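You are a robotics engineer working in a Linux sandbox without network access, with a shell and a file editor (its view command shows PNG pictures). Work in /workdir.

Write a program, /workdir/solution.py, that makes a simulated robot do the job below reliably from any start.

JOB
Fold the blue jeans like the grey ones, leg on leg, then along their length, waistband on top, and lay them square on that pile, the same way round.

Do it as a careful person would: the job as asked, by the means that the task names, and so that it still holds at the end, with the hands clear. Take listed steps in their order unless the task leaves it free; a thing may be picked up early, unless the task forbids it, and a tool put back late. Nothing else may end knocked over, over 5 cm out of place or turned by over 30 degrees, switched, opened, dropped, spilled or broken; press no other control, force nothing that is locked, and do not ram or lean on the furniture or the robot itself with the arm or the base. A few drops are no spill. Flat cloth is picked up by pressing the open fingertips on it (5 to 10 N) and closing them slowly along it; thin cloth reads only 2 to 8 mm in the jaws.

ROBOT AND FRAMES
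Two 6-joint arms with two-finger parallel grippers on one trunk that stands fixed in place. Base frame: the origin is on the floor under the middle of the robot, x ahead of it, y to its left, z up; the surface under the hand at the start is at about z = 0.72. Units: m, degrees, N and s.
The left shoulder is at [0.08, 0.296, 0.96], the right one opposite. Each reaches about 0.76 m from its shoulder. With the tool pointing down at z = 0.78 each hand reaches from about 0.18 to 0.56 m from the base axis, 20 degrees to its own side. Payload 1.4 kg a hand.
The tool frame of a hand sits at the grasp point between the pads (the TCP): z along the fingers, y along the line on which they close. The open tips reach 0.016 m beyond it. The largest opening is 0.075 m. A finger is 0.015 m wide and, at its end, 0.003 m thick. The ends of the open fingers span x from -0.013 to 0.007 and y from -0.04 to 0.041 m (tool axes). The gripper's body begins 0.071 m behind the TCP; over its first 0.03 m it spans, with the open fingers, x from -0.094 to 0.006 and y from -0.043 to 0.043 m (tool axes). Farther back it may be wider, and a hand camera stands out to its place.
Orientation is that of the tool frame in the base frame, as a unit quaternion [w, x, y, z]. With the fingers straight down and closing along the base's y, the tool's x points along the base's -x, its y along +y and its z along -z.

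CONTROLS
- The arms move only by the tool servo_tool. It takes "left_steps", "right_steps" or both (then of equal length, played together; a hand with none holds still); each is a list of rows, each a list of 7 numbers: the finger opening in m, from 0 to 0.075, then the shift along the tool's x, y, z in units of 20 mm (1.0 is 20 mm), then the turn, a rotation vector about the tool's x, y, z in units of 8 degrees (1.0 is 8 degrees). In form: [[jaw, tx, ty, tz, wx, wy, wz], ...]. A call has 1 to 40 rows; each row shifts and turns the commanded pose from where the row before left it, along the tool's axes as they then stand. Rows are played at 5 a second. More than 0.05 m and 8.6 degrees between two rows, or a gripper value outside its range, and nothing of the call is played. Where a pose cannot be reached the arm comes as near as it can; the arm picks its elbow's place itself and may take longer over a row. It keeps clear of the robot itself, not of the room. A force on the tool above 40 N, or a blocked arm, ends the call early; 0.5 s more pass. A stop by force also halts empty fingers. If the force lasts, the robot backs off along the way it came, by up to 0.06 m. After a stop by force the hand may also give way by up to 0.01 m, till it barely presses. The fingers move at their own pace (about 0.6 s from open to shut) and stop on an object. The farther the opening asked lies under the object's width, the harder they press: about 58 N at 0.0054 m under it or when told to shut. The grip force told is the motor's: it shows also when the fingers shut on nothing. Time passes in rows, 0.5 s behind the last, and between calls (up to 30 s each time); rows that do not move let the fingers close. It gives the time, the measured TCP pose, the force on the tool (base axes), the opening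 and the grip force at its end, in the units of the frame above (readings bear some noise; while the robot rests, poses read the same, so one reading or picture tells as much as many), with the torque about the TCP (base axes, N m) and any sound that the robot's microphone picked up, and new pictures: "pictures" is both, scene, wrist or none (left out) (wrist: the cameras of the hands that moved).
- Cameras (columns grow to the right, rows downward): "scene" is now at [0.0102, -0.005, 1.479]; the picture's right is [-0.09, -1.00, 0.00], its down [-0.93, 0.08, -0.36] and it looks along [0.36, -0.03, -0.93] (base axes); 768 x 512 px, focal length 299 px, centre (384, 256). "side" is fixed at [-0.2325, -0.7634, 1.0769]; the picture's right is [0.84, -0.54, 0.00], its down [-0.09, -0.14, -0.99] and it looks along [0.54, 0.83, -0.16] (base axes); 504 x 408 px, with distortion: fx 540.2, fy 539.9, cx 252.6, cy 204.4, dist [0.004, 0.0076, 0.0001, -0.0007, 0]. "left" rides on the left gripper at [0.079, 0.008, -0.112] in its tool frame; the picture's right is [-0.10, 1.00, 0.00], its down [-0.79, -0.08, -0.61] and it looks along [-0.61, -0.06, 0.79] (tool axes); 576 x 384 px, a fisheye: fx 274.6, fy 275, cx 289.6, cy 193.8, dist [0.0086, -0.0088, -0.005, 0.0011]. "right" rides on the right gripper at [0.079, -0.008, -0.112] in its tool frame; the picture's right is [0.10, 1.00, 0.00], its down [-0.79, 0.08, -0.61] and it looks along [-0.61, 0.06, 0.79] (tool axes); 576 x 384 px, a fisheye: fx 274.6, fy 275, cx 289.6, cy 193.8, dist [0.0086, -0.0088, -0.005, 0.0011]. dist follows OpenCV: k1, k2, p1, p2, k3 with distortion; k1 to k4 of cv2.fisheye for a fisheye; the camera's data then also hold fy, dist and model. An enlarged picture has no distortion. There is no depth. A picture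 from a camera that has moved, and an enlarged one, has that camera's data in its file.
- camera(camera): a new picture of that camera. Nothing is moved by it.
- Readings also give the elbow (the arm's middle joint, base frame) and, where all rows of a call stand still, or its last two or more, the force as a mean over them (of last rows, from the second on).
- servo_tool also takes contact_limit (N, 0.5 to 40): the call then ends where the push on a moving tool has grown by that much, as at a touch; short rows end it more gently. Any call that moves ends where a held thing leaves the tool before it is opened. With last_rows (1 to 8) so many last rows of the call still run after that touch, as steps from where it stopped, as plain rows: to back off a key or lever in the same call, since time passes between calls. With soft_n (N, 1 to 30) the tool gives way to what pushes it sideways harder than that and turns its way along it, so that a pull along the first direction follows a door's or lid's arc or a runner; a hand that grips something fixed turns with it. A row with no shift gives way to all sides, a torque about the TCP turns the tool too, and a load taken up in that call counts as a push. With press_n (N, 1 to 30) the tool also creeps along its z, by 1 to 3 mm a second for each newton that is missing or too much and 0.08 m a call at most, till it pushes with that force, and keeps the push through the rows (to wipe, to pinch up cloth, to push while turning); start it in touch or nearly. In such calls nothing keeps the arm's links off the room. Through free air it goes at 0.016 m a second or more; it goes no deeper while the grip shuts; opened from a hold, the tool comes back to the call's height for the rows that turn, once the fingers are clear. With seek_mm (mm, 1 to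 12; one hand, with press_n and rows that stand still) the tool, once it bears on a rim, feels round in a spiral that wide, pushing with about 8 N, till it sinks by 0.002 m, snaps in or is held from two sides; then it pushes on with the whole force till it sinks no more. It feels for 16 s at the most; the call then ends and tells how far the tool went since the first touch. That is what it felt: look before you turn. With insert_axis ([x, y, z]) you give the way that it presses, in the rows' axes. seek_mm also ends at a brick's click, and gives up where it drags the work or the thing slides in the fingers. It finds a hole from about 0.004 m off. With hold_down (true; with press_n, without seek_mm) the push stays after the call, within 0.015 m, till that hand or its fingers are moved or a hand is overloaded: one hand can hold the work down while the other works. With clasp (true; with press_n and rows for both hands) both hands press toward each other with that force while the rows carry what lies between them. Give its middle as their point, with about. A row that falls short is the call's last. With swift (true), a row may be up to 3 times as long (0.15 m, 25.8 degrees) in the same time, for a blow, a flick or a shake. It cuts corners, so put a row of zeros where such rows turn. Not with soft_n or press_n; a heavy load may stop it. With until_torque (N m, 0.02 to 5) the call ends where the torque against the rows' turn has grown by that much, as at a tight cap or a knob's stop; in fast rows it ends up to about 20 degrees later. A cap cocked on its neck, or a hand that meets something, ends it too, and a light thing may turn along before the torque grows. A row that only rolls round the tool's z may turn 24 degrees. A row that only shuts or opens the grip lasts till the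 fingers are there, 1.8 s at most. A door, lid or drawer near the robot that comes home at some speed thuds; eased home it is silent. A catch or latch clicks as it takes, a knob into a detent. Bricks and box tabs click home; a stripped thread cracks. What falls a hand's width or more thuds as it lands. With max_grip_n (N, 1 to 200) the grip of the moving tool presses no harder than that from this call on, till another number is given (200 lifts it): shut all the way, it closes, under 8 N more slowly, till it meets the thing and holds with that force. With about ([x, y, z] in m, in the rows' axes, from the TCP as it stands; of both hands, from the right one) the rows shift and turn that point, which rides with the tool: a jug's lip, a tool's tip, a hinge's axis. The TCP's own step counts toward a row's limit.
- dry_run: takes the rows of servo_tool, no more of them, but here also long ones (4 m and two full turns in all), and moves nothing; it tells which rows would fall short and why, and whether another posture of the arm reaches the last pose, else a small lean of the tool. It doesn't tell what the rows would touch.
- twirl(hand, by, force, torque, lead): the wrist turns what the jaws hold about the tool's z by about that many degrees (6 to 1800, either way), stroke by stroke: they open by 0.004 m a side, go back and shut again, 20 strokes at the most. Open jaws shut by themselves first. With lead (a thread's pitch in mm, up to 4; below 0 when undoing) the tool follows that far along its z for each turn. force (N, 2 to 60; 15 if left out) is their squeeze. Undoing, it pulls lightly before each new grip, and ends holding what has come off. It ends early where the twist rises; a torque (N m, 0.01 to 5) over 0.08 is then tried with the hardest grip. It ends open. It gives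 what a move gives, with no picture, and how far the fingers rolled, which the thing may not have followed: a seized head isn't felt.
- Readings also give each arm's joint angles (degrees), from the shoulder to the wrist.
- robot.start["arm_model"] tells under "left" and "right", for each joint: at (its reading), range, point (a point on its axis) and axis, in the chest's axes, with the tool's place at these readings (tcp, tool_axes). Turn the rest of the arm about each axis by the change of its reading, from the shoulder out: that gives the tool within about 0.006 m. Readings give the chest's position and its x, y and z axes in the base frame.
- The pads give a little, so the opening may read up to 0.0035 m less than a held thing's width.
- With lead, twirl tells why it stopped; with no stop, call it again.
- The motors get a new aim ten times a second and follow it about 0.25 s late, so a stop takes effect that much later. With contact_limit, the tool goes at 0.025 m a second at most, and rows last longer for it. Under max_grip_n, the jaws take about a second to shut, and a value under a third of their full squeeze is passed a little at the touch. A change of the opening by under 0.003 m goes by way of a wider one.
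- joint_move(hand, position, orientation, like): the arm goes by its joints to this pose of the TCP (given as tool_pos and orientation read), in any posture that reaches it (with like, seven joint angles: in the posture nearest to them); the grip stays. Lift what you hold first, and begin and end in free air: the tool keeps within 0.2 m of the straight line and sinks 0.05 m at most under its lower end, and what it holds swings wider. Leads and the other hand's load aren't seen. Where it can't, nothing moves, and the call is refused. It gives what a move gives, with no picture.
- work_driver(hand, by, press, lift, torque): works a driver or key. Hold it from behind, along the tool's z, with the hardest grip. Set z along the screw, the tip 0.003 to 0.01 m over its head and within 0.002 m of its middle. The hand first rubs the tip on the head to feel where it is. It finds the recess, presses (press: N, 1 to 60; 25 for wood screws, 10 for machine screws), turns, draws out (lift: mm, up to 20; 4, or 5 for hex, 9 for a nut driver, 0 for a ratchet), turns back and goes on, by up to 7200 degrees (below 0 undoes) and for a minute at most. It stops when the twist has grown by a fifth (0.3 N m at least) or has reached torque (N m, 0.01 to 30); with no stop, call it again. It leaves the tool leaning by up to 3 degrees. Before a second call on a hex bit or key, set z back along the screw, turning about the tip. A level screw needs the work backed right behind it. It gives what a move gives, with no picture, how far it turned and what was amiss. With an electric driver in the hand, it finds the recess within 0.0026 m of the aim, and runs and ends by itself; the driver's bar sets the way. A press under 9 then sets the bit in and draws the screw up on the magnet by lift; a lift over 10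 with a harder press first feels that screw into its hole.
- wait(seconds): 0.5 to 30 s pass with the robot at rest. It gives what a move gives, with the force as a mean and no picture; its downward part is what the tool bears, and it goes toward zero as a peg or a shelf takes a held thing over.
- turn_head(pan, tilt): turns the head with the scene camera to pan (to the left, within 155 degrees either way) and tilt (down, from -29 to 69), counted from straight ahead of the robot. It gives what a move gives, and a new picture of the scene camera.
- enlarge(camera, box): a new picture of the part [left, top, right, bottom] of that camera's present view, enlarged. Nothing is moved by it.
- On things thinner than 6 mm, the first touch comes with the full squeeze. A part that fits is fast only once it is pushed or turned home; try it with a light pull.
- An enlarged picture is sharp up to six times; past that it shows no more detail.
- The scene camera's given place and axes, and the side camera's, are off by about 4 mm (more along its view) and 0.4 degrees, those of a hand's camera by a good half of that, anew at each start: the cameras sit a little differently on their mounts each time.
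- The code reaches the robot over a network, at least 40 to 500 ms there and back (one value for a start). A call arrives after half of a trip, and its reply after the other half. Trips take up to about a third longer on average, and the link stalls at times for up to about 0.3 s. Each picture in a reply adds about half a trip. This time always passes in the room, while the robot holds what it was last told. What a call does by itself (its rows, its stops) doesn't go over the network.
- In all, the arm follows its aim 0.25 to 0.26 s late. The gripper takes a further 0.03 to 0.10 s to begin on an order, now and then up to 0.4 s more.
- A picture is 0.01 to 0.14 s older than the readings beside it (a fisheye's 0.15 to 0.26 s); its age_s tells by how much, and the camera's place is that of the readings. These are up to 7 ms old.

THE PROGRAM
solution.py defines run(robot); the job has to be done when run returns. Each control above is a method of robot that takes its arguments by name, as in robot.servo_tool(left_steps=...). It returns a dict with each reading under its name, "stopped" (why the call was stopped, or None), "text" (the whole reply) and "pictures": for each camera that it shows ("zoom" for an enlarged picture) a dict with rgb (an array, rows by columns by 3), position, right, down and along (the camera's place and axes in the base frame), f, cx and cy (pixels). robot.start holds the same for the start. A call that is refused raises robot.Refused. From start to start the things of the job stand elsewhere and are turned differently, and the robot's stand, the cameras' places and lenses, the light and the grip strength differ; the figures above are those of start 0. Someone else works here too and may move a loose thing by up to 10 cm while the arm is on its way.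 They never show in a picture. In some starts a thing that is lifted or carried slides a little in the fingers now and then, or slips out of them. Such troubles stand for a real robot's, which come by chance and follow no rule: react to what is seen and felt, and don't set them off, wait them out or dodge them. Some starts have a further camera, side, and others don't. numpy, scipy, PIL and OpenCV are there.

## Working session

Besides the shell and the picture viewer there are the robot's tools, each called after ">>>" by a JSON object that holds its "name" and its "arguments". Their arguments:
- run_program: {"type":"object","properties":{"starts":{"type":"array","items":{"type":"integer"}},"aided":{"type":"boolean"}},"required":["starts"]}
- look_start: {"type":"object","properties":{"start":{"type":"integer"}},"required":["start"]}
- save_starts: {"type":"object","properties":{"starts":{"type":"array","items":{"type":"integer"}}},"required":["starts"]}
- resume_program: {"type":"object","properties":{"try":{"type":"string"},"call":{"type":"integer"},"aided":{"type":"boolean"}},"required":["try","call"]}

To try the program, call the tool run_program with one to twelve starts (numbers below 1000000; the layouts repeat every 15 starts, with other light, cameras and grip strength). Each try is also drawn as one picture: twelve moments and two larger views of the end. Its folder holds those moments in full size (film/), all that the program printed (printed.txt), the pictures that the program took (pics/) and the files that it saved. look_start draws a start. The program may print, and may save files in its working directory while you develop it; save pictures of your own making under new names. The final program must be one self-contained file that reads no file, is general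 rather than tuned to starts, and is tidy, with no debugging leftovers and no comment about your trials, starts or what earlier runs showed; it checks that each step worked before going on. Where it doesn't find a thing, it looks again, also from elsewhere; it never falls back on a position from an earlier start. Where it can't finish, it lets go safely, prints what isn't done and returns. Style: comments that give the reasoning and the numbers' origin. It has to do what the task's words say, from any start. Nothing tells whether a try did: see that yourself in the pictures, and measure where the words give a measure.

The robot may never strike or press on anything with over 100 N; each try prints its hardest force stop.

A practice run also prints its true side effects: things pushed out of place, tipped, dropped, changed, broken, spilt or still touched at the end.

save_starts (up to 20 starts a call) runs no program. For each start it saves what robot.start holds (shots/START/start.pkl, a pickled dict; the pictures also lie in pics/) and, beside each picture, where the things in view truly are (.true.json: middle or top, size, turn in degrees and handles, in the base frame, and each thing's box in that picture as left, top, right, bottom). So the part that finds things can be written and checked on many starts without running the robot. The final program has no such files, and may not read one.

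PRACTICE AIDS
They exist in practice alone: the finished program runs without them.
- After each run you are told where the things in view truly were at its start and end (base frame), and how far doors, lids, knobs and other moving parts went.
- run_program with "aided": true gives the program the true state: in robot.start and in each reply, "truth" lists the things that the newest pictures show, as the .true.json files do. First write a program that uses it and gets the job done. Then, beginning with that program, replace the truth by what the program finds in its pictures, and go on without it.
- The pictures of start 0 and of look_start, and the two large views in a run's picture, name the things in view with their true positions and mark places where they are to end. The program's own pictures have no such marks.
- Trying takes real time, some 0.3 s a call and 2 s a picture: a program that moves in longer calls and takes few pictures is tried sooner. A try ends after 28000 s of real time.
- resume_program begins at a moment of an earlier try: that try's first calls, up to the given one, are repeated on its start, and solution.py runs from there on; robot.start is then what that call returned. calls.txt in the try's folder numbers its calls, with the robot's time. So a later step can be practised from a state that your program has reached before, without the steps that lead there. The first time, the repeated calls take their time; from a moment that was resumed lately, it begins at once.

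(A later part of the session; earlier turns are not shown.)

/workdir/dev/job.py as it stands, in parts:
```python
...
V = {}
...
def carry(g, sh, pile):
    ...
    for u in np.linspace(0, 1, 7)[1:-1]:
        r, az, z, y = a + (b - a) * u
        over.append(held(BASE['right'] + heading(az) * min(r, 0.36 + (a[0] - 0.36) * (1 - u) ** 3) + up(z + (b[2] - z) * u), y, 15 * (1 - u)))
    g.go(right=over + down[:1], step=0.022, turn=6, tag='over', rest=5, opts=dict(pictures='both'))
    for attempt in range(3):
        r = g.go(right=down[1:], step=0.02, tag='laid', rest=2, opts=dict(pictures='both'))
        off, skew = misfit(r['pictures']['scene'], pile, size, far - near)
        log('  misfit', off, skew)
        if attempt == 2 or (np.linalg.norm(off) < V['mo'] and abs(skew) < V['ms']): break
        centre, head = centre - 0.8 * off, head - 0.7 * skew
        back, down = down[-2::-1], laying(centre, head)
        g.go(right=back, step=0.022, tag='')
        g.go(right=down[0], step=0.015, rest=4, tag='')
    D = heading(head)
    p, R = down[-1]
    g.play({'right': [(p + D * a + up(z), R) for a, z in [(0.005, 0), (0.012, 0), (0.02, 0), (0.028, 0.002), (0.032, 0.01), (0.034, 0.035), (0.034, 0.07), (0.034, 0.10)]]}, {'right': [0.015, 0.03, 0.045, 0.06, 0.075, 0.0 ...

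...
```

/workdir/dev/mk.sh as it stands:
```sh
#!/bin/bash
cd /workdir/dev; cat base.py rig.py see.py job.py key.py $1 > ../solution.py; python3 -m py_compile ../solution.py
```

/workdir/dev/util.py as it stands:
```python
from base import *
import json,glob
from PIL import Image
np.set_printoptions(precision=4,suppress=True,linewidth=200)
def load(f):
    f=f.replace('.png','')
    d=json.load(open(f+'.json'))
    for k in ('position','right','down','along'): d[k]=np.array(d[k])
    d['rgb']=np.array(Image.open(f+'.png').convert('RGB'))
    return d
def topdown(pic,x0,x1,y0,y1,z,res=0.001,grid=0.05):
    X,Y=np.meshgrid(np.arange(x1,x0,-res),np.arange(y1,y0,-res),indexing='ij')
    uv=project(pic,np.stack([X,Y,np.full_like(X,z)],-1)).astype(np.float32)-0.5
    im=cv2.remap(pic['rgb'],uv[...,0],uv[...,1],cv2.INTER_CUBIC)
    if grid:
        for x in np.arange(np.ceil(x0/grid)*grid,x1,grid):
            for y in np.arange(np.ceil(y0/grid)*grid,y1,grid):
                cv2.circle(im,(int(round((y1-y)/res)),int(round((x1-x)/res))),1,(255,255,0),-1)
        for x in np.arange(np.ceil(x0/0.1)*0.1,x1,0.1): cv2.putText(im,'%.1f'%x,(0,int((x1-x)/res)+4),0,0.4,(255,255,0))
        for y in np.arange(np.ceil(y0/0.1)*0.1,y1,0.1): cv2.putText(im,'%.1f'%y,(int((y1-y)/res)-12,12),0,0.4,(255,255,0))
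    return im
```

```bash
cd /workdir/dev; cat see.py; cat exp26.py key.py
```

```text
RES = 0.002
GX, GY = np.meshgrid(np.arange(0.10, 0.90, RES), np.arange(-1.0, 0.8, RES), indexing="ij")
def disc(r): return cv2.getStructuringElement(cv2.MORPH_ELLIPSE, (2 * int(round(r / RES)) + 1,) * 2)
def opened(m, r): return cv2.morphologyEx(m.astype(np.uint8), cv2.MORPH_OPEN, disc(r)) > 0
def grown(m, r): return cv2.dilate(m.astype(np.uint8), disc(r)) > 0
def largest(m):
    n, lab, st, _ = cv2.connectedComponentsWithStats(m.astype(np.uint8), connectivity=4)
    return lab == 1 + np.argmax(st[1:, 4]) if n > 1 else np.zeros_like(m)
def heading(deg): return P(np.cos(np.radians(deg)), np.sin(np.radians(deg)), 0)
def up(z): return P(0, 0, z)

class View:
    def __init__(self, pic, z=TABLE + 0.008):
        self.pic, self.z = pic, z
        pts = np.stack([GX, GY, np.full_like(GX, z)], -1)
        self.b = sample(pic, blueness(pic["rgb"]), pts)
        self.wood = np.median(self.b[self.b < -0.45])
        core = largest(opened(self.b > self.wood + 0.87, 0.006))
        self.level = np.median(self.b[core])
        self.blue = largest(opened(grown(core, 0.008) & (self.b > (self.wood + self.level) / 2), 0.002))

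class Shape:
    def __init__(self, mask, head):
        self.head = head
        self.S, self.T = heading(head), heading(head + 90)
        p = np.stack([GX[mask], GY[mask], 0 * GX[mask]], -1)
        self.s, self.t = p @ self.S, p @ self.T
        self.s0, self.s1 = np.percentile(self.s, [0.15, 99.85])
        self.length = self.s1 - self.s0
        self.area = len(p) * RES ** 2
    def at(self, s, t, z=0.0): return s * self.S + t * self.T + up(TABLE + z)
    def across(self, s, w=0.005):
        away = np.abs(self.s - s); t = self.t[away < away.min() + w]
        return np.percentile(t, [0.5, 99.5])
    def along(self, t, w=0.008):
        away = np.abs(self.t - t); s = self.s[away < away.min() + w]
        return np.percentile(s, [0.2, 99.8])

def flat_shape(mask):
    p = np.stack([GX[mask], GY[mask]], -1)
    w, v = np.linalg.eigh(np.cov(p.T)); a = v[:, 1] * -np.sign(v[1, 1])
    sh = Shape(mask, np.degrees(np.arctan2(a[1], a[0])))
    for _ in range(2):
        ss = sh.s0 + sh.length * np.linspace(0.04, 0.96, 20)
        k = np.polyfit(ss, [sh.across(s).mean() for s in ss], 1)
        sh = Shape(mask, sh.head + np.degrees(k[0]))
    sh.mid = np.median([sh.across(s).mean() for s in sh.s0 + sh.length * np.linspace(0.04, 0.96, 20)])
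    return sh

def strip_shape(mask, head, lo=0.33, hi=0.95):
    sh = Shape(mask, head)
    for _ in range(2):
        ss = sh.s0 + sh.length * np.linspace(lo, hi, 16)
        k = np.polyfit(ss, [sh.across(s)[0] for s in ss], 1)
        sh = Shape(mask, sh.head + np.degrees(k[0]))
    return sh

def find_pile(pic, blue, wood, height=0.054):
    top = TABLE + height
    pts = np.stack([GX, GY, np.full_like(GX, top)], -1)
    f = cv2.GaussianBlur(pic["rgb"].astype(np.float32), (0, 0), 0.7) + 3
    b = sample(pic, np.log(f[..., 2] / f[..., 0]), pts)
    green = sample(pic, np.log(f[..., 1] ** 2 / f[..., 0] / f[..., 2]), pts)
    isw = b < wood + 0.3
    grey = (b > wood + 0.4) & (green < np.median(green[isw]) + 0.12)
    cam = np.asarray(pic["position"]); k = (top - cam[2]) / (TABLE - cam[2])
    n, lab, st, _ = cv2.connectedComponentsWithStats(opened(grey, 0.008).astype(np.uint8), connectivity=4)
    best = None
    for i in range(1, n):
        m = lab == i
        if not 0.025 < st[i, 4] * RES ** 2 < 0.09 or np.median(b[m]) > wood + 0.87: continue
        ring = grown(m, 0.014) & ~grown(m, 0.004)
        score = isw[ring].mean()
        if score > 0.5 and (best is None or score > best[0]): best = score, m
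    if best is None: return None
    m = best[1]
    # top face: the points whose foot also falls within the silhouette
    u = ((cam[0] + (GX - cam[0]) * k - GX[0, 0]) / RES).astype(np.float32); v = ((cam[1] + (GY - cam[1]) * k - GY[0, 0]) / RES).astype(np.float32)
    face = m & (cv2.remap(m.astype(np.uint8), v, u, cv2.INTER_NEAREST) > 0)
    return m, face, b

def stitch_map(pic, centre, half):
    u = np.arange(-half, half, 0.001)
    pts = centre + u[:, None, None] * P(1, 0, 0) + u[None, :, None] * P(0, 1, 0)
    b = np.nan_to_num(sample(pic, blueness(pic["rgb"]), pts), nan=-1)
    ground = cv2.medianBlur(np.clip((b + 1) * 100, 0, 255).astype(np.uint8), 15) / 100 - 1
    return pts, np.clip(ground - b, 0, 0.2).astype(np.float32) * (ground > 0.05).astype(np.float32)

def waistband(pic, centre, half):
    """points on the middle one of three parallel stitched lines, and the lines' heading at each"""
    pts, warm = stitch_map(pic, centre, half)
    n = len(warm); best = np.zeros_like(warm); way = np.zeros_like(warm)
    for angle in range(0, 180, 10):
        M = cv2.getRotationMatrix2D((n / 2 - 0.5, n / 2 - 0.5), -angle, 1)
        line = cv2.blur(cv2.warpAffine(warm, M, (n, n)), (1, 15))
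        loose = cv2.dilate(line, np.ones((1, 5))); calm = cv2.erode(line, np.ones((1, 3)))
        side = lambda sign: np.max([np.minimum(line, np.roll(loose, sign * d, 1)) - np.roll(calm, sign * (d // 2), 1) for d in (10, 13)], axis=0)
        three = cv2.erode(np.minimum(side(1), side(-1)), np.ones((5, 1)))
        three = cv2.warpAffine(three, M, (n, n), flags=cv2.WARP_INVERSE_MAP | cv2.INTER_LINEAR)
        way[three > best] = -angle; best = np.maximum(best, three)
    return pts, best, way

def dog_ear(pic, centre, half, sh):
    """the free end of a waistband that runs along the jeans rather than across them, and the heading toward it"""
    pts, best, way = waistband(pic, centre, half)
    m = (best > 0.03) & (np.abs(np.cos(np.radians(way - sh.head))) > 0.6)
    if m.sum() < 60: return None
    p, w, a = pts[m], best[m], way[m]
    lines = []
    for k in np.argsort(-w)[:400:4]:
        for turn in (-5, 0, 5):
            u = heading(a[k] + turn); u *= np.sign(u @ sh.S)
            along, off = (p - p[k]) @ u, (p - p[k]) @ np.cross(up(1), u)
            on = (np.abs(off) < 0.004 + 0.06 * np.abs(along)) & (np.abs(np.cos(np.radians(a - a[k]))) > 0.92)
            marks = np.unique(np.round(along[on], 3)); gaps = np.nonzero(np.diff(marks) > 0.009)[0]
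            lo = max([marks[i + 1] for i in gaps if marks[i + 1] <= 0], default=marks[0]); hi = min([marks[i] for i in gaps if marks[i] >= 0], default=marks[-1])
            on &= (along > lo - 0.001) & (along < hi + 0.001)
            lines.append((w[on].sum(), hi - lo, on, u))
    score, length, on, u = max(lines, key=lambda l: l[0])
    log('  band', score, length)
    if length < 0.025 or score < 6: return None
    p = p[on]; p = p[p @ u > (p @ u).max() - 0.05]
    way = np.linalg.svd(p - p.mean(0), full_matrices=False)[2][0]; way *= np.sign(way @ u)
    return p.mean(0) + way * (np.percentile((p - p.mean(0)) @ way, 99) + 0.004), bearing(way)

def ear_corner(pic, centre, head, half):
    """the corner of blue against wood that points along `head` and to its left"""
    a = np.arange(-half, half, 0.001); u, v = heading(head), heading(head + 90)
    pts = centre + a[:, None, None] * u + a[None, :, None] * v
    b = sample(pic, blueness(pic["rgb"]), pts)
    wood, blue = (b < -0.3).astype(np.float32), (b > -0.3).astype(np.float32)
    def share(m, u0, u1, v0, v1):
        k = np.zeros((51, 51), np.float32); k[25 + u0:25 + u1, 25 + v0:25 + v1] = 1
        return cv2.filter2D(m, -1, k / k.sum(), borderType=cv2.BORDER_CONSTANT)
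    score = share(blue, -25, 0, -12, 0) + share(wood, -25, 12, 0, 10) + share(wood, 0, 12, -14, 0)
    i, j = np.unravel_index(np.argmax(score), score.shape)
    log('  corner score', float(score.max()))
    return pts[i, j] if score.max() > 2.55 else None
def run(robot):
    import warnings; warnings.simplefilter('ignore')
    g=Rig(robot)
    k=int(round(robot.start['pictures']['scene']['f']*10))%2; log('variant',k)
    V.update(K=6,sl=0.19,sr=0.036,jaw=0.05,inset=0.016,puff=0.006,least=0.0028,dl=0.055,dr=0.04,adv=0.018,z=0.02,YL=30,YR=40,lm=20,pl=0.005,pr=-0.02,pull=0.013,hr=0.85,fmax=45,frate=30,
             cd=0.03,ci=0.018,cz=0.007,cj=0.06,cr=13,cf=3.5,cs=2,cb=0.015,ch=1,co=0.6,
             fm=0.018,sroll=12,sforce=3,dh=0.035,zh=0.012,oh=0.03,nh=0.03,rh=12,sq=2.5,most=0.0078,
             dw=0.05,jw=0.07,rw=13,back=0.028,tw=-0.005,lw=-5,cant=0,short=15,ob=0.14,ow=0.04,nw=0.02,tc=0.008,dc=0.058,rc=20,comb=0.02,fo=0.02,cw=4,mo=0.02,ms=8)
    V.update({1:dict(sl=0.17,dw=0.044,back=0.024)}.get(k,{}))
    robot.turn_head(pan=-5,tilt=60)
    v=look(g,False,'flat'); sh=flat_shape(v.blue); pile=Pile(v); log('pile',pile.centre,pile.head,pile.length,pile.ends)
    try:
        log('legs'); fold_legs(g,sh)
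        for i in range(4):
            v=look(g,tag='legs'); sh=strip_shape(v.blue,sh.head)
            log('strip',round(sh.length,3),round(sh.area,4),round(sh.head,1),[np.ptp(sh.across(sh.s0+s)) for s in (0.03,0.1,0.2,0.3,0.45,0.68)])
            ear=find_ear(v.zoom,sh)
            if not ear: break
            if i==3: raise Again('ear')
            t=sh.across(sh.s0+0.03)[0]
            try: turn_corner(g,sh,v.zoom,ear,sh.at(sh.along(t+0.02)[0],t))
            except Again as e: log('AGAIN',e); g.still(['left'],[0.02,0.05,0.05],tag=''); g.go(left=(g.hand['left'].aim[0]+up(0.08),g.hand['left'].aim[1]),tag='')
        flap_of(v.zoom,sh)
        fold_length(g,sh,pile)
        v=look(g,tag='waist'); sh=strip_shape(v.blue,sh.head,0.15,0.85)
        log('carry',round(sh.length,3),round(sh.area,4),round(np.ptp(sh.t),3),round(sh.head,1)); carry(g,sh,pile)
    except Again as e: log('GAVE UP',e); let_go(g)
    look(g,tag='end')
PILES={0:(.358,-.507),1:(.349,-.503),2:(.398,-.686),3:(.408,-.523),4:(.423,-.393),5:(.375,-.574),6:(.413,-.549),7:(.364,-.58),8:(.506,-.446),9:(.381,-.554),10:(.405,-.505),11:(.466,-.465),12:(.393,-.493),13:(.382,-.49),14:(.394,-.619)}
def layout(r):
    c=[t['centre'] for t in r.get('truth',[]) if 'grey' in t['name']]
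    if not c: return 0
    c=max(c,key=lambda c:c[2])
    return min(PILES,key=lambda k:np.hypot(PILES[k][0]-c[0],PILES[k][1]-c[1]))
```

```bash
cd /workdir/dev; python3 - <<'E'
s=open('job.py').read()
s=s.replace("""        if attempt == 2 or (np.linalg.norm(off) < V['mo'] and abs(skew) < V['ms']): break
""","""        if attempt == 2 or (np.linalg.norm(off) < V['mo'] and abs(skew) < V['ms']) or np.linalg.norm(off) > 0.07 or abs(skew) > 25: break
""")
open('job.py','w').write(s)
E
./mk.sh exp26.py; python3 fake.py ear 0 4 8 | tail -12; cat fake.py stages.py fin.py
```

```text
start 0 time 167 calls 71
start 4 time 162 calls 71
start 8 time 165 calls 72
"""Kinematic stand-in for the robot: catches crashes and unreachable poses before a real try."""
import sys,pickle,glob,importlib.util
from util import *
class Fake:
    class Refused(Exception): pass
    def __init__(s,k,M):
        s.start=pickle.load(open(f'/workdir/shots/{k}/start.pkl','rb')); s.r=dict(s.start); s.M=M; s.t=0; s.p0=None; s.d=np.zeros(3); s.n=0
        fs=sorted(glob.glob(f'/workdir/runs/024_start{k}/pics/*.png')); s.stage=0
        s.pics=[[[f for f in fs if f.endswith('scene.png')][2]]*2]+[(fs[i-1],f) for i,f in enumerate(fs) if f.endswith('zoom.png') and fs[i-1].endswith('scene.png')]
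        s.pics=[(load(a),load(b)) for a,b in s.pics]
    def out(s):
        if s.r['left_gripper_width']<0.012 and s.stage in (1,2) and s.r['left_tool_pos'][2]<0.77:
            p=np.array(s.r['left_tool_pos'])*[1,1,0]
            if s.p0 is None: s.p0=p
            s.d=p-s.p0
        mv=lambda p: dict(p,position=p['position']+s.d)
        s.n+=1; s.r=dict(s.r); s.r.update(time=s.t,stopped=None,text='',pictures=dict(s.start['pictures'],scene=mv(s.pics[min(s.stage,len(s.pics)-1)][0]),zoom=mv(s.pics[min(s.stage,len(s.pics)-1)][1]))); return s.r
    def servo_tool(s,left_steps=None,right_steps=None,**kw):
        s.r=dict(s.r)
        for h,rows in (('left',left_steps),('right',right_steps)):
            if rows is None: continue
            assert 1<=len(rows)<=40
            p=np.array(s.r[h+'_tool_pos']); R=rot_of(s.r[h+'_orientation'])
            for r in rows:
                assert 0<=r[0]<=0.075 and np.linalg.norm(r[1:4])<=2.5 and np.linalg.norm(r[4:])*8<=8.6,r
                p=p+R@np.array(r[1:4])*0.02; R=R@Rot.from_rotvec(np.radians(np.array(r[4:])*8)).as_matrix()
            q=Rot.from_matrix(R).as_quat(); s.r[h+'_tool_pos']=list(p); s.r[h+'_orientation']=[q[3],*q[:3]]; s.r[h+'_gripper_width']=max(r[0],0.011); s.r[h+'_grip_force']=50; n=len(rows)
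        s.t+=0.2*n+0.7
        return s.out()
    def camera(s,**k): return s.out()
    turn_head=enlarge=wait=dry_run=camera
if __name__=='__main__':
    sp=importlib.util.spec_from_file_location('sol','/workdir/solution.py'); M=importlib.util.module_from_spec(sp); sp.loader.exec_module(M); real=M.edge_ahead; M.edge_ahead=lambda *a,**k: real(*a,**k)*0+0.001
    rel=M.release
    def release(*a,**k):
        d=f.keep if f.stage==2 else f.d; rel(*a,**k); f.stage+=1; f.d=d
    sw=M.swing
    def swing(*a,**k): f.keep=f.d; return sw(*a,**k)
    M.swing=swing
    if 'ear' in sys.argv: sys.argv.remove('ear'); M.find_ear=lambda pic,sh: (sh.at(sh.s0+0.16,sh.across(sh.s0+0.16)[1]-0.01,0.015),-85.0) if f.stage==1 else None
    M.release=release
    for k in sys.argv[1:]:
        f=Fake(int(k),M); M.run(f); print('start',k,'time',round(f.t),'calls',f.n)
# stages.py run res starts(comma or all) idx.. : one row per start, window centred on the last zoom's blue
from util import *
import sys,re
R=sys.argv[1]; res=float(sys.argv[2]); idx=[int(a) for a in sys.argv[4:]]
ds=sorted(glob.glob(f'/workdir/runs/{R}_*'),key=lambda d:int(re.findall(r'start(\d+)',d)[0])); rows=[]; z=0.73; hx,hy=0.125,0.385
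if sys.argv[3]!='all': ds=[f'/workdir/runs/{R}_start{s}' for s in sys.argv[3].split(',')]
for d in ds:
    fs=sorted(glob.glob(d+'/pics/*zoom.png'))
    if not fs: continue
    get=lambda i: load(fs[max(-len(fs),min(i,len(fs)-1))])
    p=get(idx[-1]); b=blueness(p['rgb']); w=np.median(b[b<-0.45]); v,u=np.nonzero(cv2.erode((b>w+0.87).astype(np.uint8),np.ones((7,7))))
    r=p['along']+np.outer((u-p['cx'])/p['f'],p['right'])+np.outer((v-p['cy'])/p['f'],p['down'])
    q=p['position']+r*((z-p['position'][2])/r[:,2:]); c=np.percentile(q,[0.5,99.5],axis=0).mean(0); ims=[]
    for i in idx:
        a=topdown(get(i),c[0]-hx,c[0]+hx,c[1]-hy,c[1]+hy,z,res,grid=0)[:int(2*hx/res)-1,:int(2*hy/res)-1]
        a=np.clip(a*(125/np.median(a[a>0])),0,255).astype(np.uint8); cv2.putText(a,re.findall(r'start(\d+)',d)[0],(a.shape[1]//2+30,14),0,0.5,(255,255,255),1); ims.append(np.pad(a,((0,2),(0,2),(0,0))))
    rows.append(np.hstack(ims))
Image.fromarray(np.vstack(rows)).save('/workdir/pics/m.png')
# fin.py run : the last zoom of each start at pile height, with the true pile outline
from util import *
import sys,re
T={0:(.358,-.507,-88),1:(.349,-.503,-76),2:(.398,-.686,-96),3:(.408,-.523,-92),4:(.423,-.393,-100),5:(.375,-.574,-112),6:(.413,-.549,-87),7:(.364,-.58,-100),8:(.506,-.446,-105),9:(.381,-.554,-91),10:(.405,-.505,-108),11:(.466,-.465,-111),12:(.393,-.493,-94),13:(.382,-.49,-81),14:(.394,-.619,-93)}
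ims=[]; res=0.0011
for d in sorted(glob.glob(f'/workdir/runs/{sys.argv[1]}_*'),key=lambda d:int(re.findall(r'start(\d+)',d)[0])):
    k=int(re.findall(r'start(\d+)',d)[0]); p=load(sorted(glob.glob(d+'/pics/*zoom.png'))[-1])
    l=[l for l in open(d+'/log.txt') if l.startswith('pile')][-1]; v=[float(x) for x in re.findall(r'-?\d+\.\d*',l)]; c=v[:2]; h=np.radians(v[3])
    a=topdown(p,c[0]-0.2,c[0]+0.2,c[1]-0.19,c[1]+0.19,0.795,res,grid=0)[:362,:344]
    a=np.clip(a*(115/np.median(a[a>0])),0,255).astype(np.uint8)
    D=np.array([np.cos(h),np.sin(h)]); N=np.array([-D[1],D[0]])
    for u,w in ((1,1),(1,-1),(-1,-1),(-1,1)):
        q=u*0.132*D+w*0.1*N; cv2.circle(a,(int((0.19-q[1])/res),int((0.2-q[0])/res)),3,(255,255,0),-1)
    cv2.putText(a,str(k),(4,22),0,0.7,(255,255,255),2); ims.append(np.pad(a,((0,2),(0,2),(0,0))))
while len(ims)%4: ims.append(ims[0]*0)
Image.fromarray(np.vstack([np.hstack(ims[i:i+4]) for i in range(0,len(ims),4)])).save('/workdir/pics/m.png')
```

>>> {"name": "run_program", "arguments": {"starts": [180,182,183,184,185,186,187,188,189,190,191,194], "aided": true}}

```text
start 180: the program ran to its end; ended at 179 s after 72 calls; force stops 0; side effects: none; picture: runs/032_start180/film.png
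truly, at the start (base frame, m): blue jeans middle [0.417, 0.023, 0.724]
truly, at the end (base frame, m): blue jeans middle [0.352, -0.501, 0.788]; folded grey jeans middle [0.358, -0.507, 0.76], turned -88.0 degrees; folded grey jeans middle [0.366, -0.505, 0.733], turned -91.0 degrees; gold baseball topper middle [0.191, -0.952, 0.763], turned 45.0 degrees

start 182: the program ran to its end; ended at 167 s after 63 calls; force stops 0; side effects: none; picture: runs/032_start182/film.png
truly, at the start (base frame, m): blue jeans middle [0.452, -0.154, 0.724]
truly, at the end (base frame, m): blue jeans middle [0.389, -0.686, 0.79]; folded grey jeans middle [0.399, -0.687, 0.76], turned -96.0 degrees; folded grey jeans middle [0.406, -0.686, 0.733], turned -98.0 degrees

start 183: the program ran to its end; ended at 304 s after 122 calls; force stops 0; side effects: none; picture: runs/032_start183/film.png
truly, at the start (base frame, m): blue jeans middle [0.487, 0.023, 0.724]; folded grey jeans middle [0.408, -0.523, 0.76], turned -92.0 degrees; folded grey jeans middle [0.416, -0.522, 0.733], turned -95.0 degrees
truly, at the end (base frame, m): blue jeans middle [0.404, -0.502, 0.792]; folded grey jeans middle [0.409, -0.523, 0.76], turned -92.0 degrees; folded grey jeans middle [0.417, -0.522, 0.733], turned -95.0 degrees

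start 184: the program ran to its end; ended at 158 s after 64 calls; force stops 0; side effects: none; picture: runs/032_start184/film.png
truly, at the start (base frame, m): blue jeans middle [0.452, 0.129, 0.724]
truly, at the end (base frame, m): blue jeans middle [0.421, -0.379, 0.788]; gold baseball topper middle [0.226, -0.846, 0.763], turned 45.0 degrees; gold acorn nut middle [0.322, -0.842, 0.74], turned 45.0 degrees; folded grey jeans middle [0.424, -0.394, 0.76], turned -100.0 degrees

start 185: the program ran to its end; ended at 171 s after 75 calls; force stops 0; side effects: none; picture: runs/032_start185/film.png
truly, at the start (base frame, m): blue jeans middle [0.417, -0.048, 0.724]
truly, at the end (base frame, m): blue jeans middle [0.373, -0.571, 0.788]; folded grey jeans middle [0.376, -0.574, 0.76], turned -112.0 degrees; folded grey jeans middle [0.384, -0.576, 0.733], turned -115.0 degrees

start 186: the program ran to its end; ended at 200 s after 77 calls; force stops 0; side effects: none; picture: runs/032_start186/film.png
truly, at the start (base frame, m): blue jeans middle [0.452, -0.012, 0.724]
truly, at the end (base frame, m): blue jeans middle [0.418, -0.542, 0.788]; folded grey jeans middle [0.414, -0.549, 0.76], turned -87.0 degrees; folded grey jeans middle [0.422, -0.548, 0.733], turned -89.0 degrees

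start 187: the program ran to its end; ended at 199 s after 85 calls; force stops 0; side effects: none; picture: runs/032_start187/film.png
truly, at the start (base frame, m): blue jeans middle [0.417, -0.048, 0.724]
truly, at the end (base frame, m): blue jeans middle [0.36, -0.572, 0.791]; folded grey jeans middle [0.364, -0.58, 0.76], turned -100.0 degrees; folded grey jeans middle [0.372, -0.581, 0.733], turned -103.0 degrees

start 188: the program ran to its end; ended at 250 s after 90 calls; force stops 0; side effects: none; picture: runs/032_start188/film.png
truly, at the start (base frame, m): blue jeans middle [0.523, 0.059, 0.724]; folded grey jeans middle [0.506, -0.446, 0.76], turned -105.0 degrees
truly, at the end (base frame, m): blue jeans middle [0.523, -0.45, 0.791]; gold baseball topper middle [0.297, -0.917, 0.763], turned 45.0 degrees

start 189: the program ran to its end; ended at 233 s after 88 calls; force stops 0; side effects: none; picture: runs/032_start189/film.png
truly, at the start (base frame, m): blue jeans middle [0.452, -0.012, 0.724]
truly, at the end (base frame, m): blue jeans middle [0.388, -0.55, 0.789]; folded grey jeans middle [0.381, -0.554, 0.76], turned -91.0 degrees; folded grey jeans middle [0.389, -0.553, 0.733], turned -94.0 degrees

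start 190: the program ran to its end; ended at 189 s after 82 calls; force stops 0; side effects: none; picture: runs/032_start190/film.png
truly, at the start (base frame, m): blue jeans middle [0.417, 0.023, 0.724]
truly, at the end (base frame, m): blue jeans middle [0.405, -0.508, 0.788]; folded grey jeans middle [0.406, -0.508, 0.76], turned -107.0 degrees; folded grey jeans middle [0.413, -0.508, 0.733], turned -110.0 degrees; gold baseball topper middle [0.191, -0.952, 0.763], turned 45.0 degrees

start 191: the program ran to its end; ended at 188 s after 83 calls; force stops 0; side effects: none; picture: runs/032_start191/film.png
truly, at the start (base frame, m): blue jeans middle [0.487, 0.023, 0.724]
truly, at the end (base frame, m): blue jeans middle [0.459, -0.45, 0.789]; folded grey jeans middle [0.466, -0.465, 0.76], turned -111.0 degrees

start 194: the program ran to its end; ended at 225 s after 76 calls; force stops 0; side effects: none; picture: runs/032_start194/film.png
truly, at the start (base frame, m): blue jeans middle [0.452, -0.083, 0.724]
truly, at the end (base frame, m): blue jeans middle [0.406, -0.625, 0.793]; folded grey jeans middle [0.394, -0.619, 0.76], turned -93.0 degrees; folded grey jeans middle [0.402, -0.619, 0.733], turned -95.0 degrees
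```

```bash
cd /workdir/dev; ls -d ../runs/032* | head -20; python3 fin.py 032; for d in ../runs/032_*; do echo == $d; grep -E "variant|MISS|AGAIN|GAVE|strip|carry|misfit|  w |dragged" $d/log.txt | cut -c1-150; done
```

```text
../runs/032_start180
../runs/032_start182
../runs/032_start183
../runs/032_start184
../runs/032_start185
../runs/032_start186
../runs/032_start187
../runs/032_start188
../runs/032_start189
../runs/032_start190
../runs/032_start191
../runs/032_start194
== ../runs/032_start180
variant 0
  w ['left', 'right'] [0.005  0.0057] [8.  8.7] [0.0045 0.0056] [11.6 11.7]
strip 0.702 0.1106 -96.4 [0.1526 0.1823 0.1772 0.1592 0.1452 0.1272]
  w ['left'] [0.0087] [0.] [0.0087] [29.7]
  dragged -0.0001
strip 0.705 0.1076 -96.4 [0.1289 0.1551 0.1781 0.1595 0.1447 0.1287]
  w ['left'] [0.0059] [3.4] [0.0059] [15.2]
  w ['right'] [0.0064] [8.9] [0.0063] [28.8]
carry 0.264 0.048 0.193 -94.2
  w ['right'] [0.0144] [14.7] [0.0141] [50.6]
  misfit [-0.0043  0.0054  0.    ] 6.6665
== ../runs/032_start182
variant 0
  w ['left', 'right'] [0.0076 0.0079] [ 7.4 10.7] [0.0079 0.0035] [16.4 57.7]
strip 0.713 0.1199 -95.9 [0.1314 0.1879 0.1902 0.195  0.1645 0.1344]
  w ['left'] [0.0062] [5.7] [0.0043] [57.7]
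  w ['right'] [0.0061] [4.] [0.006] [17.]
carry 0.264 0.0537 0.215 -97.7
  w ['right'] [0.0111] [13.6] [0.011] [58.2]
  misfit [0.0225 0.0057 0.    ] 4.3634
  misfit [ 0.0022 -0.0024  0.    ] -1.5015
== ../runs/032_start183
variant 1
  w ['left', 'right'] [0.0046 0.0055] [9.3 8.4] [0.0025 0.0054] [60.   5.6]
  MISS ['left']
  w ['left'] [0.0061] [10.2] [0.0038] [60.3]
strip 0.698 0.109 -97.7 [0.1554 0.1828 0.1722 0.1592 0.1449 0.1375]
  w ['left'] [0.0028] [0.7] [0.0028] [59.7]
  dragged -0.0
strip 0.705 0.1069 -97.6 [0.1292 0.1533 0.1733 0.1615 0.1449 0.1437]
  w ['left'] [0.0118] [2.1] [0.0117] [60.6]
  MISS ['left']
  w ['left'] [0.0113] [2.9] [0.0112] [59.9]
  MISS ['left']
  w ['left'] [0.0117] [2.1] [0.0116] [60.2]
  MISS ['left']
  w ['left'] [0.0114] [0.9] [0.0113] [59.9]
  MISS ['left']
  w ['left'] [0.0112] [2.] [0.011] [59.9]
  w ['right'] [0.0077] [7.3] [0.0023] [60.4]
  MISS ['right']
  w ['right'] [0.0024] [8.9] [0.0024] [60.1]
  MISS ['right']
  w ['right'] [0.0062] [8.5] [0.0019] [60.2]
  MISS ['right']
  w ['right'] [0.0028] [9.4] [0.0028] [49.6]
carry 0.305 0.0506 0.191 -95.6
  w ['right'] [0.0096] [13.7] [0.0096] [55.4]
  misfit [-0.015  0.008  0.   ] -23.4721
  misfit [ 0.0007 -0.0046  0.    ] -16.3327
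  misfit [ 0.0245 -0.002   0.    ] -8.0142
== ../runs/032_start184
variant 0
  w ['left', 'right'] [0.0053 0.0053] [7.1 7.6] [0.0051 0.0052] [11.4 12.6]
strip 0.71 0.1101 -95.5 [0.1543 0.1806 0.1808 0.1612 0.1422 0.1234]
  w ['left'] [0.0084] [5.3] [0.0083] [22.2]
  dragged 0.0
strip 0.717 0.1078 -95.4 [0.1307 0.1551 0.1783 0.1641 0.141  0.1237]
  w ['left'] [0.007] [3.2] [0.0066] [9.1]
  w ['right'] [0.0052] [5.7] [0.005] [7.4]
carry 0.262 0.0488 0.195 -94.5
  w ['right'] [0.0172] [10.6] [0.0169] [60.4]
  misfit [-0.0036  0.0175  0.    ] 4.7309
== ../runs/032_start185
variant 0
  w ['left', 'right'] [0.004  0.0037] [9.2 9.5] [0.004  0.0037] [50.7 50.7]
strip 0.705 0.1088 -96.6 [0.1571 0.1832 0.1764 0.1595 0.1371 0.125 ]
  w ['left'] [0.0084] [0.7] [0.0084] [23.2]
  dragged -0.0
strip 0.712 0.1062 -96.6 [0.1258 0.1529 0.1744 0.1627 0.1375 0.1272]
  w ['left'] [0.0047] [9.6] [0.0046] [50.8]
  w ['right'] [0.004] [8.4] [0.0034] [18.3]
carry 0.27 0.0487 0.201 -95.3
  w ['right'] [0.0174] [16.6] [0.0165] [44.1]
  misfit [-0.0016  0.0166  0.    ] 6.4586
== ../runs/032_start186
variant 0
  w ['left', 'right'] [0.0056 0.0025] [ 6.  10.5] [0.0035 0.0025] [53.3 56.2]
  MISS ['right']
  w ['right'] [0.0054] [11.6] [0.0049] [8.8]
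strip 0.709 0.1082 -95.4 [0.1489 0.176  0.1729 0.1631 0.1373 0.1273]
  w ['left'] [0.0087] [0.2] [0.0086] [26.2]
  dragged -0.0001
strip 0.714 0.1122 -93.6 [0.1484 0.1779 0.1896 0.1746 0.1382 0.1266]
  w ['left'] [0.0051] [8.1] [0.0051] [55.9]
  w ['right'] [0.0041] [6.7] [0.0041] [20.3]
carry 0.274 0.0522 0.208 -90.3
  w ['right'] [0.0138] [13.5] [0.0137] [48.4]
  misfit [0.0061 0.005  0.    ] 3.8226
== ../runs/032_start187
variant 0
  w ['left', 'right'] [0.     0.0087] [6.9 9.8] [0.     0.0072] [40.  22.3]
  MISS ['left']
  w ['left'] [0.0021] [6.8] [0.0021] [52.3]
  MISS ['left']
  w ['left'] [0.0052] [9.] [0.0051] [8.5]
strip 0.711 0.1041 -97.4 [0.1247 0.1517 0.1627 0.1649 0.1371 0.1235]
  w ['left'] [0.003] [1.8] [0.003] [52.1]
  dragged 0.0002
strip 0.724 0.1045 -97.5 [0.143  0.1434 0.1537 0.1657 0.139  0.1255]
  w ['left'] [0.0096] [8.5] [0.0092] [46.9]
  MISS ['left']
  w ['left'] [0.0061] [9.6] [0.006] [33.2]
  w ['right'] [0.0063] [8.9] [0.0033] [51.6]
carry 0.268 0.0449 0.188 -97.4
  w ['right'] [0.0145] [20.7] [0.0136] [44.8]
  misfit [0.0019 0.0125 0.    ] 7.4326
== ../runs/032_start188
variant 1
  w ['left', 'right'] [0.0001 0.0044] [8.8 6.4] [0.0001 0.0044] [41.2 11.2]
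  MISS ['left']
  w ['left'] [0.0034] [9.1] [0.0035] [33.9]
strip 0.715 0.1067 -96.8 [0.1386 0.1683 0.1775 0.1634 0.1371 0.121 ]
  w ['left'] [0.0062] [2.5] [0.0062] [24.1]
  dragged -0.0001
strip 0.718 0.1045 -96.8 [0.1188 0.149  0.177  0.1644 0.1368 0.1216]
  w ['left'] [0.0039] [3.6] [0.0035] [54.4]
  MISS ['left']
  w ['left'] [0.0068] [2.4] [0.006] [17.2]
  w ['right'] [0.0074] [8.5] [0.0064] [8.1]
carry 0.259 0.0447 0.192 -96.4
  w ['right'] [0.0171] [11.] [0.0169] [49.]
  misfit [-0.0206 -0.0014  0.    ] 8.3675
  misfit [-0.0065  0.0049  0.    ] -0.3074
== ../runs/032_start189
variant 0
  w ['left', 'right'] [0.0001 0.0034] [7.4 9.3] [0.0001 0.0034] [40.6 53.1]
  MISS ['left']
  w ['left'] [0.0054] [8.7] [0.0049] [7.9]
strip 0.709 0.1091 -97.6 [0.1388 0.1634 0.1707 0.1635 0.1375 0.1396]
  w ['left'] [0.0088] [1.4] [0.0087] [17.9]
  dragged -0.0
strip 0.707 0.118 -94.0 [0.1582 0.1878 0.2027 0.1867 0.138  0.1391]
  w ['left'] [0.0071] [6.3] [0.0066] [7.7]
  w ['right'] [0.0074] [5.4] [0.0069] [9.5]
  w ['right'] [0.0098] [8.8] [0.0091] [51.]
carry 0.248 0.0475 0.21 -86.7
  w ['right'] [0.0168] [12.7] [0.0164] [52.3]
  misfit [-0.009   0.0188  0.    ] -2.9401
  misfit [-0.0022  0.0024  0.    ] -2.3366
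== ../runs/032_start190
variant 0
  w ['left', 'right'] [0.0079 0.0053] [8.9 8.5] [0.0078 0.0052] [26.8 10.4]
strip 0.714 0.1118 -96.2 [0.1586 0.1862 0.1792 0.163  0.1408 0.1267]
  w ['left'] [0.0028] [0.1] [0.0028] [56.4]
  dragged -0.0
strip 0.721 0.1097 -96.2 [0.1325 0.159  0.179  0.1664 0.1408 0.1305]
  w ['left'] [0.0063] [4.8] [0.0063] [9.7]
  w ['right'] [0.0056] [7.5] [0.0017] [56.1]
  MISS ['right']
  w ['right'] [0.0046] [8.] [0.0024] [56.8]
  MISS ['right']
  w ['right'] [0.0072] [7.7] [0.0055] [7.2]
carry 0.269 0.0488 0.198 -94.0
  w ['right'] [0.0139] [15.4] [0.0134] [47.3]
  misfit [-0.0016  0.0091  0.    ] 4.6479
== ../runs/032_start191
variant 0
  w ['left', 'right'] [0.0063 0.0035] [7.8 7.8] [0.003  0.0035] [55.5 55.8]
strip 0.708 0.1061 -95.2 [0.1442 0.1846 0.1707 0.1646 0.1383 0.1188]
  w ['left'] [0.008] [3.4] [0.0081] [34.8]
  MISS ['left']
  w ['left'] [0.0078] [5.1] [0.0075] [30.6]
  w ['right'] [0.0054] [7.9] [0.0023] [56.1]
  MISS ['right']
  w ['right'] [0.0047] [7.8] [0.0024] [55.8]
  MISS ['right']
  w ['right'] [0.0034] [5.4] [0.0033] [10.6]
carry 0.265 0.0503 0.218 -94.9
  w ['right'] [0.0111] [11.5] [0.0108] [55.8]
  misfit [0.0112 0.0098 0.    ] 10.6092
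  misfit [0.0049 0.0032 0.    ] 4.6255
== ../runs/032_start194
variant 0
  w ['left', 'right'] [0.002  0.0045] [6.4 8.2] [0.002  0.0045] [53.9 10.1]
  MISS ['left']
  w ['left'] [0.0058] [7.9] [0.0055] [7.7]
strip 0.708 0.1039 -97.5 [0.1368 0.159  0.1587 0.1632 0.1371 0.128 ]
  w ['left'] [0.008] [0.4] [0.0078] [25.1]
  dragged -0.0
strip 0.719 0.1042 -97.5 [0.1348 0.1472 0.1551 0.1652 0.1373 0.1289]
  w ['left'] [0.0073] [11.1] [0.0068] [9.7]
  w ['right'] [0.0036] [2.4] [0.0036] [5.4]
carry 0.267 0.0435 0.176 -97.1
  w ['right'] [0.0159] [10.6] [0.0159] [46.6]
  misfit [-0.0166 -0.0117  0.    ] -5.2883
  misfit [-0.0083 -0.0015  0.    ] -4.8904
```

View /workdir/pics/m.png

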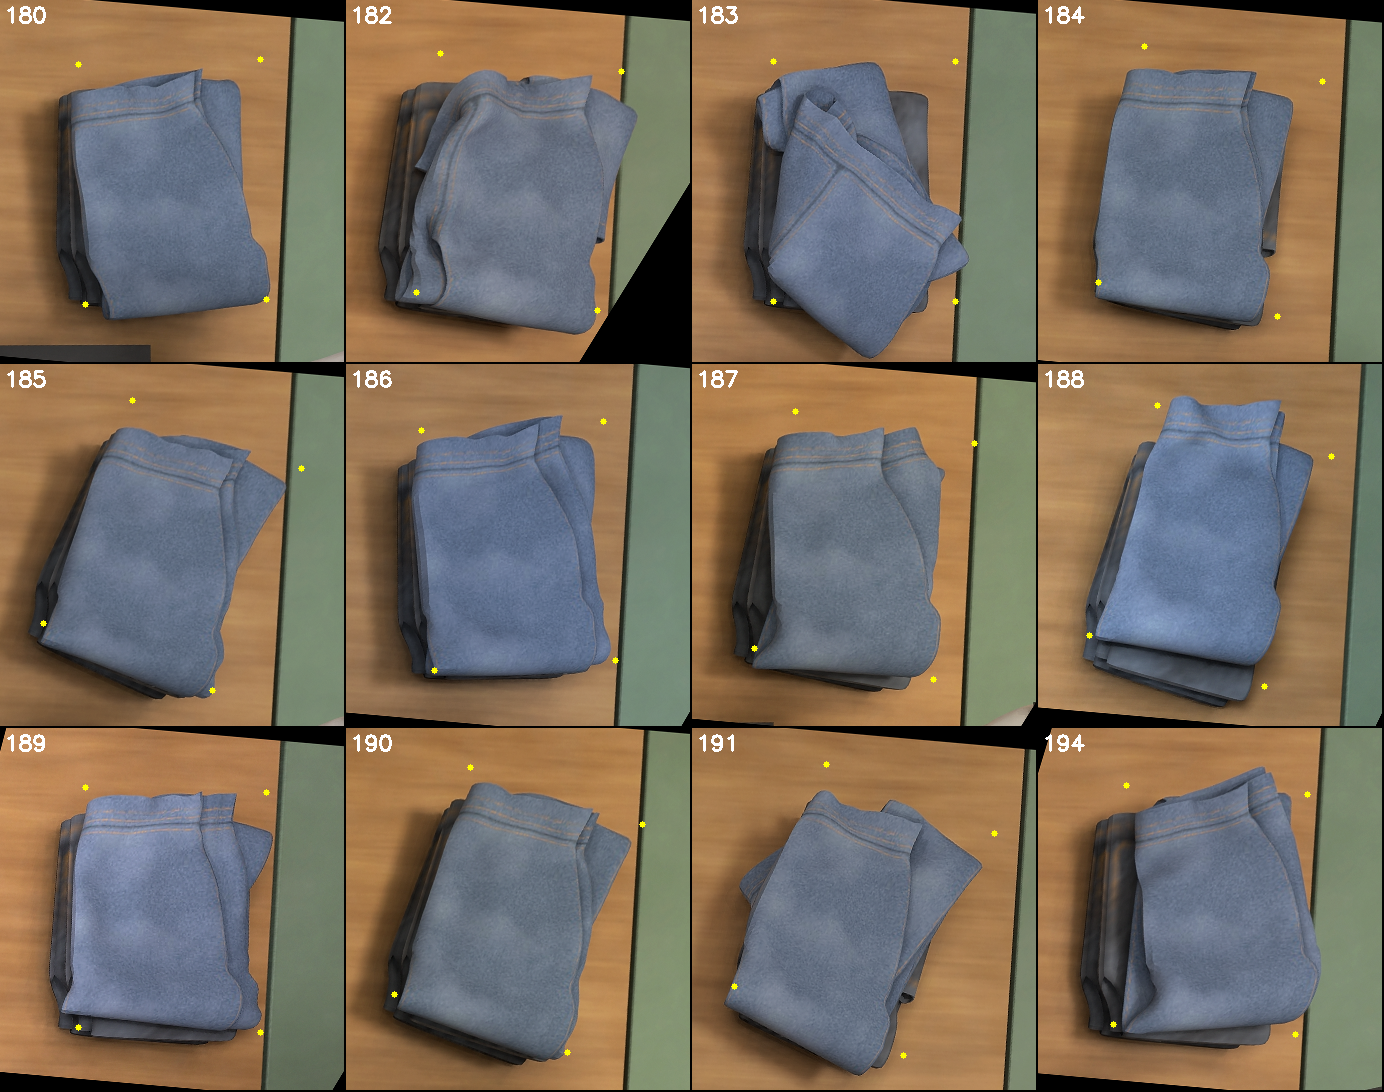

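```bash
cd /workdir/dev; python3 stages.py 032 0.0017 182,183,187,191,186,189,194,188 0 1 -3; python3 -c "
from PIL import Image; print(Image.open('/workdir/pics/m.png').size)"
```

```text
(1359, 1184)
```

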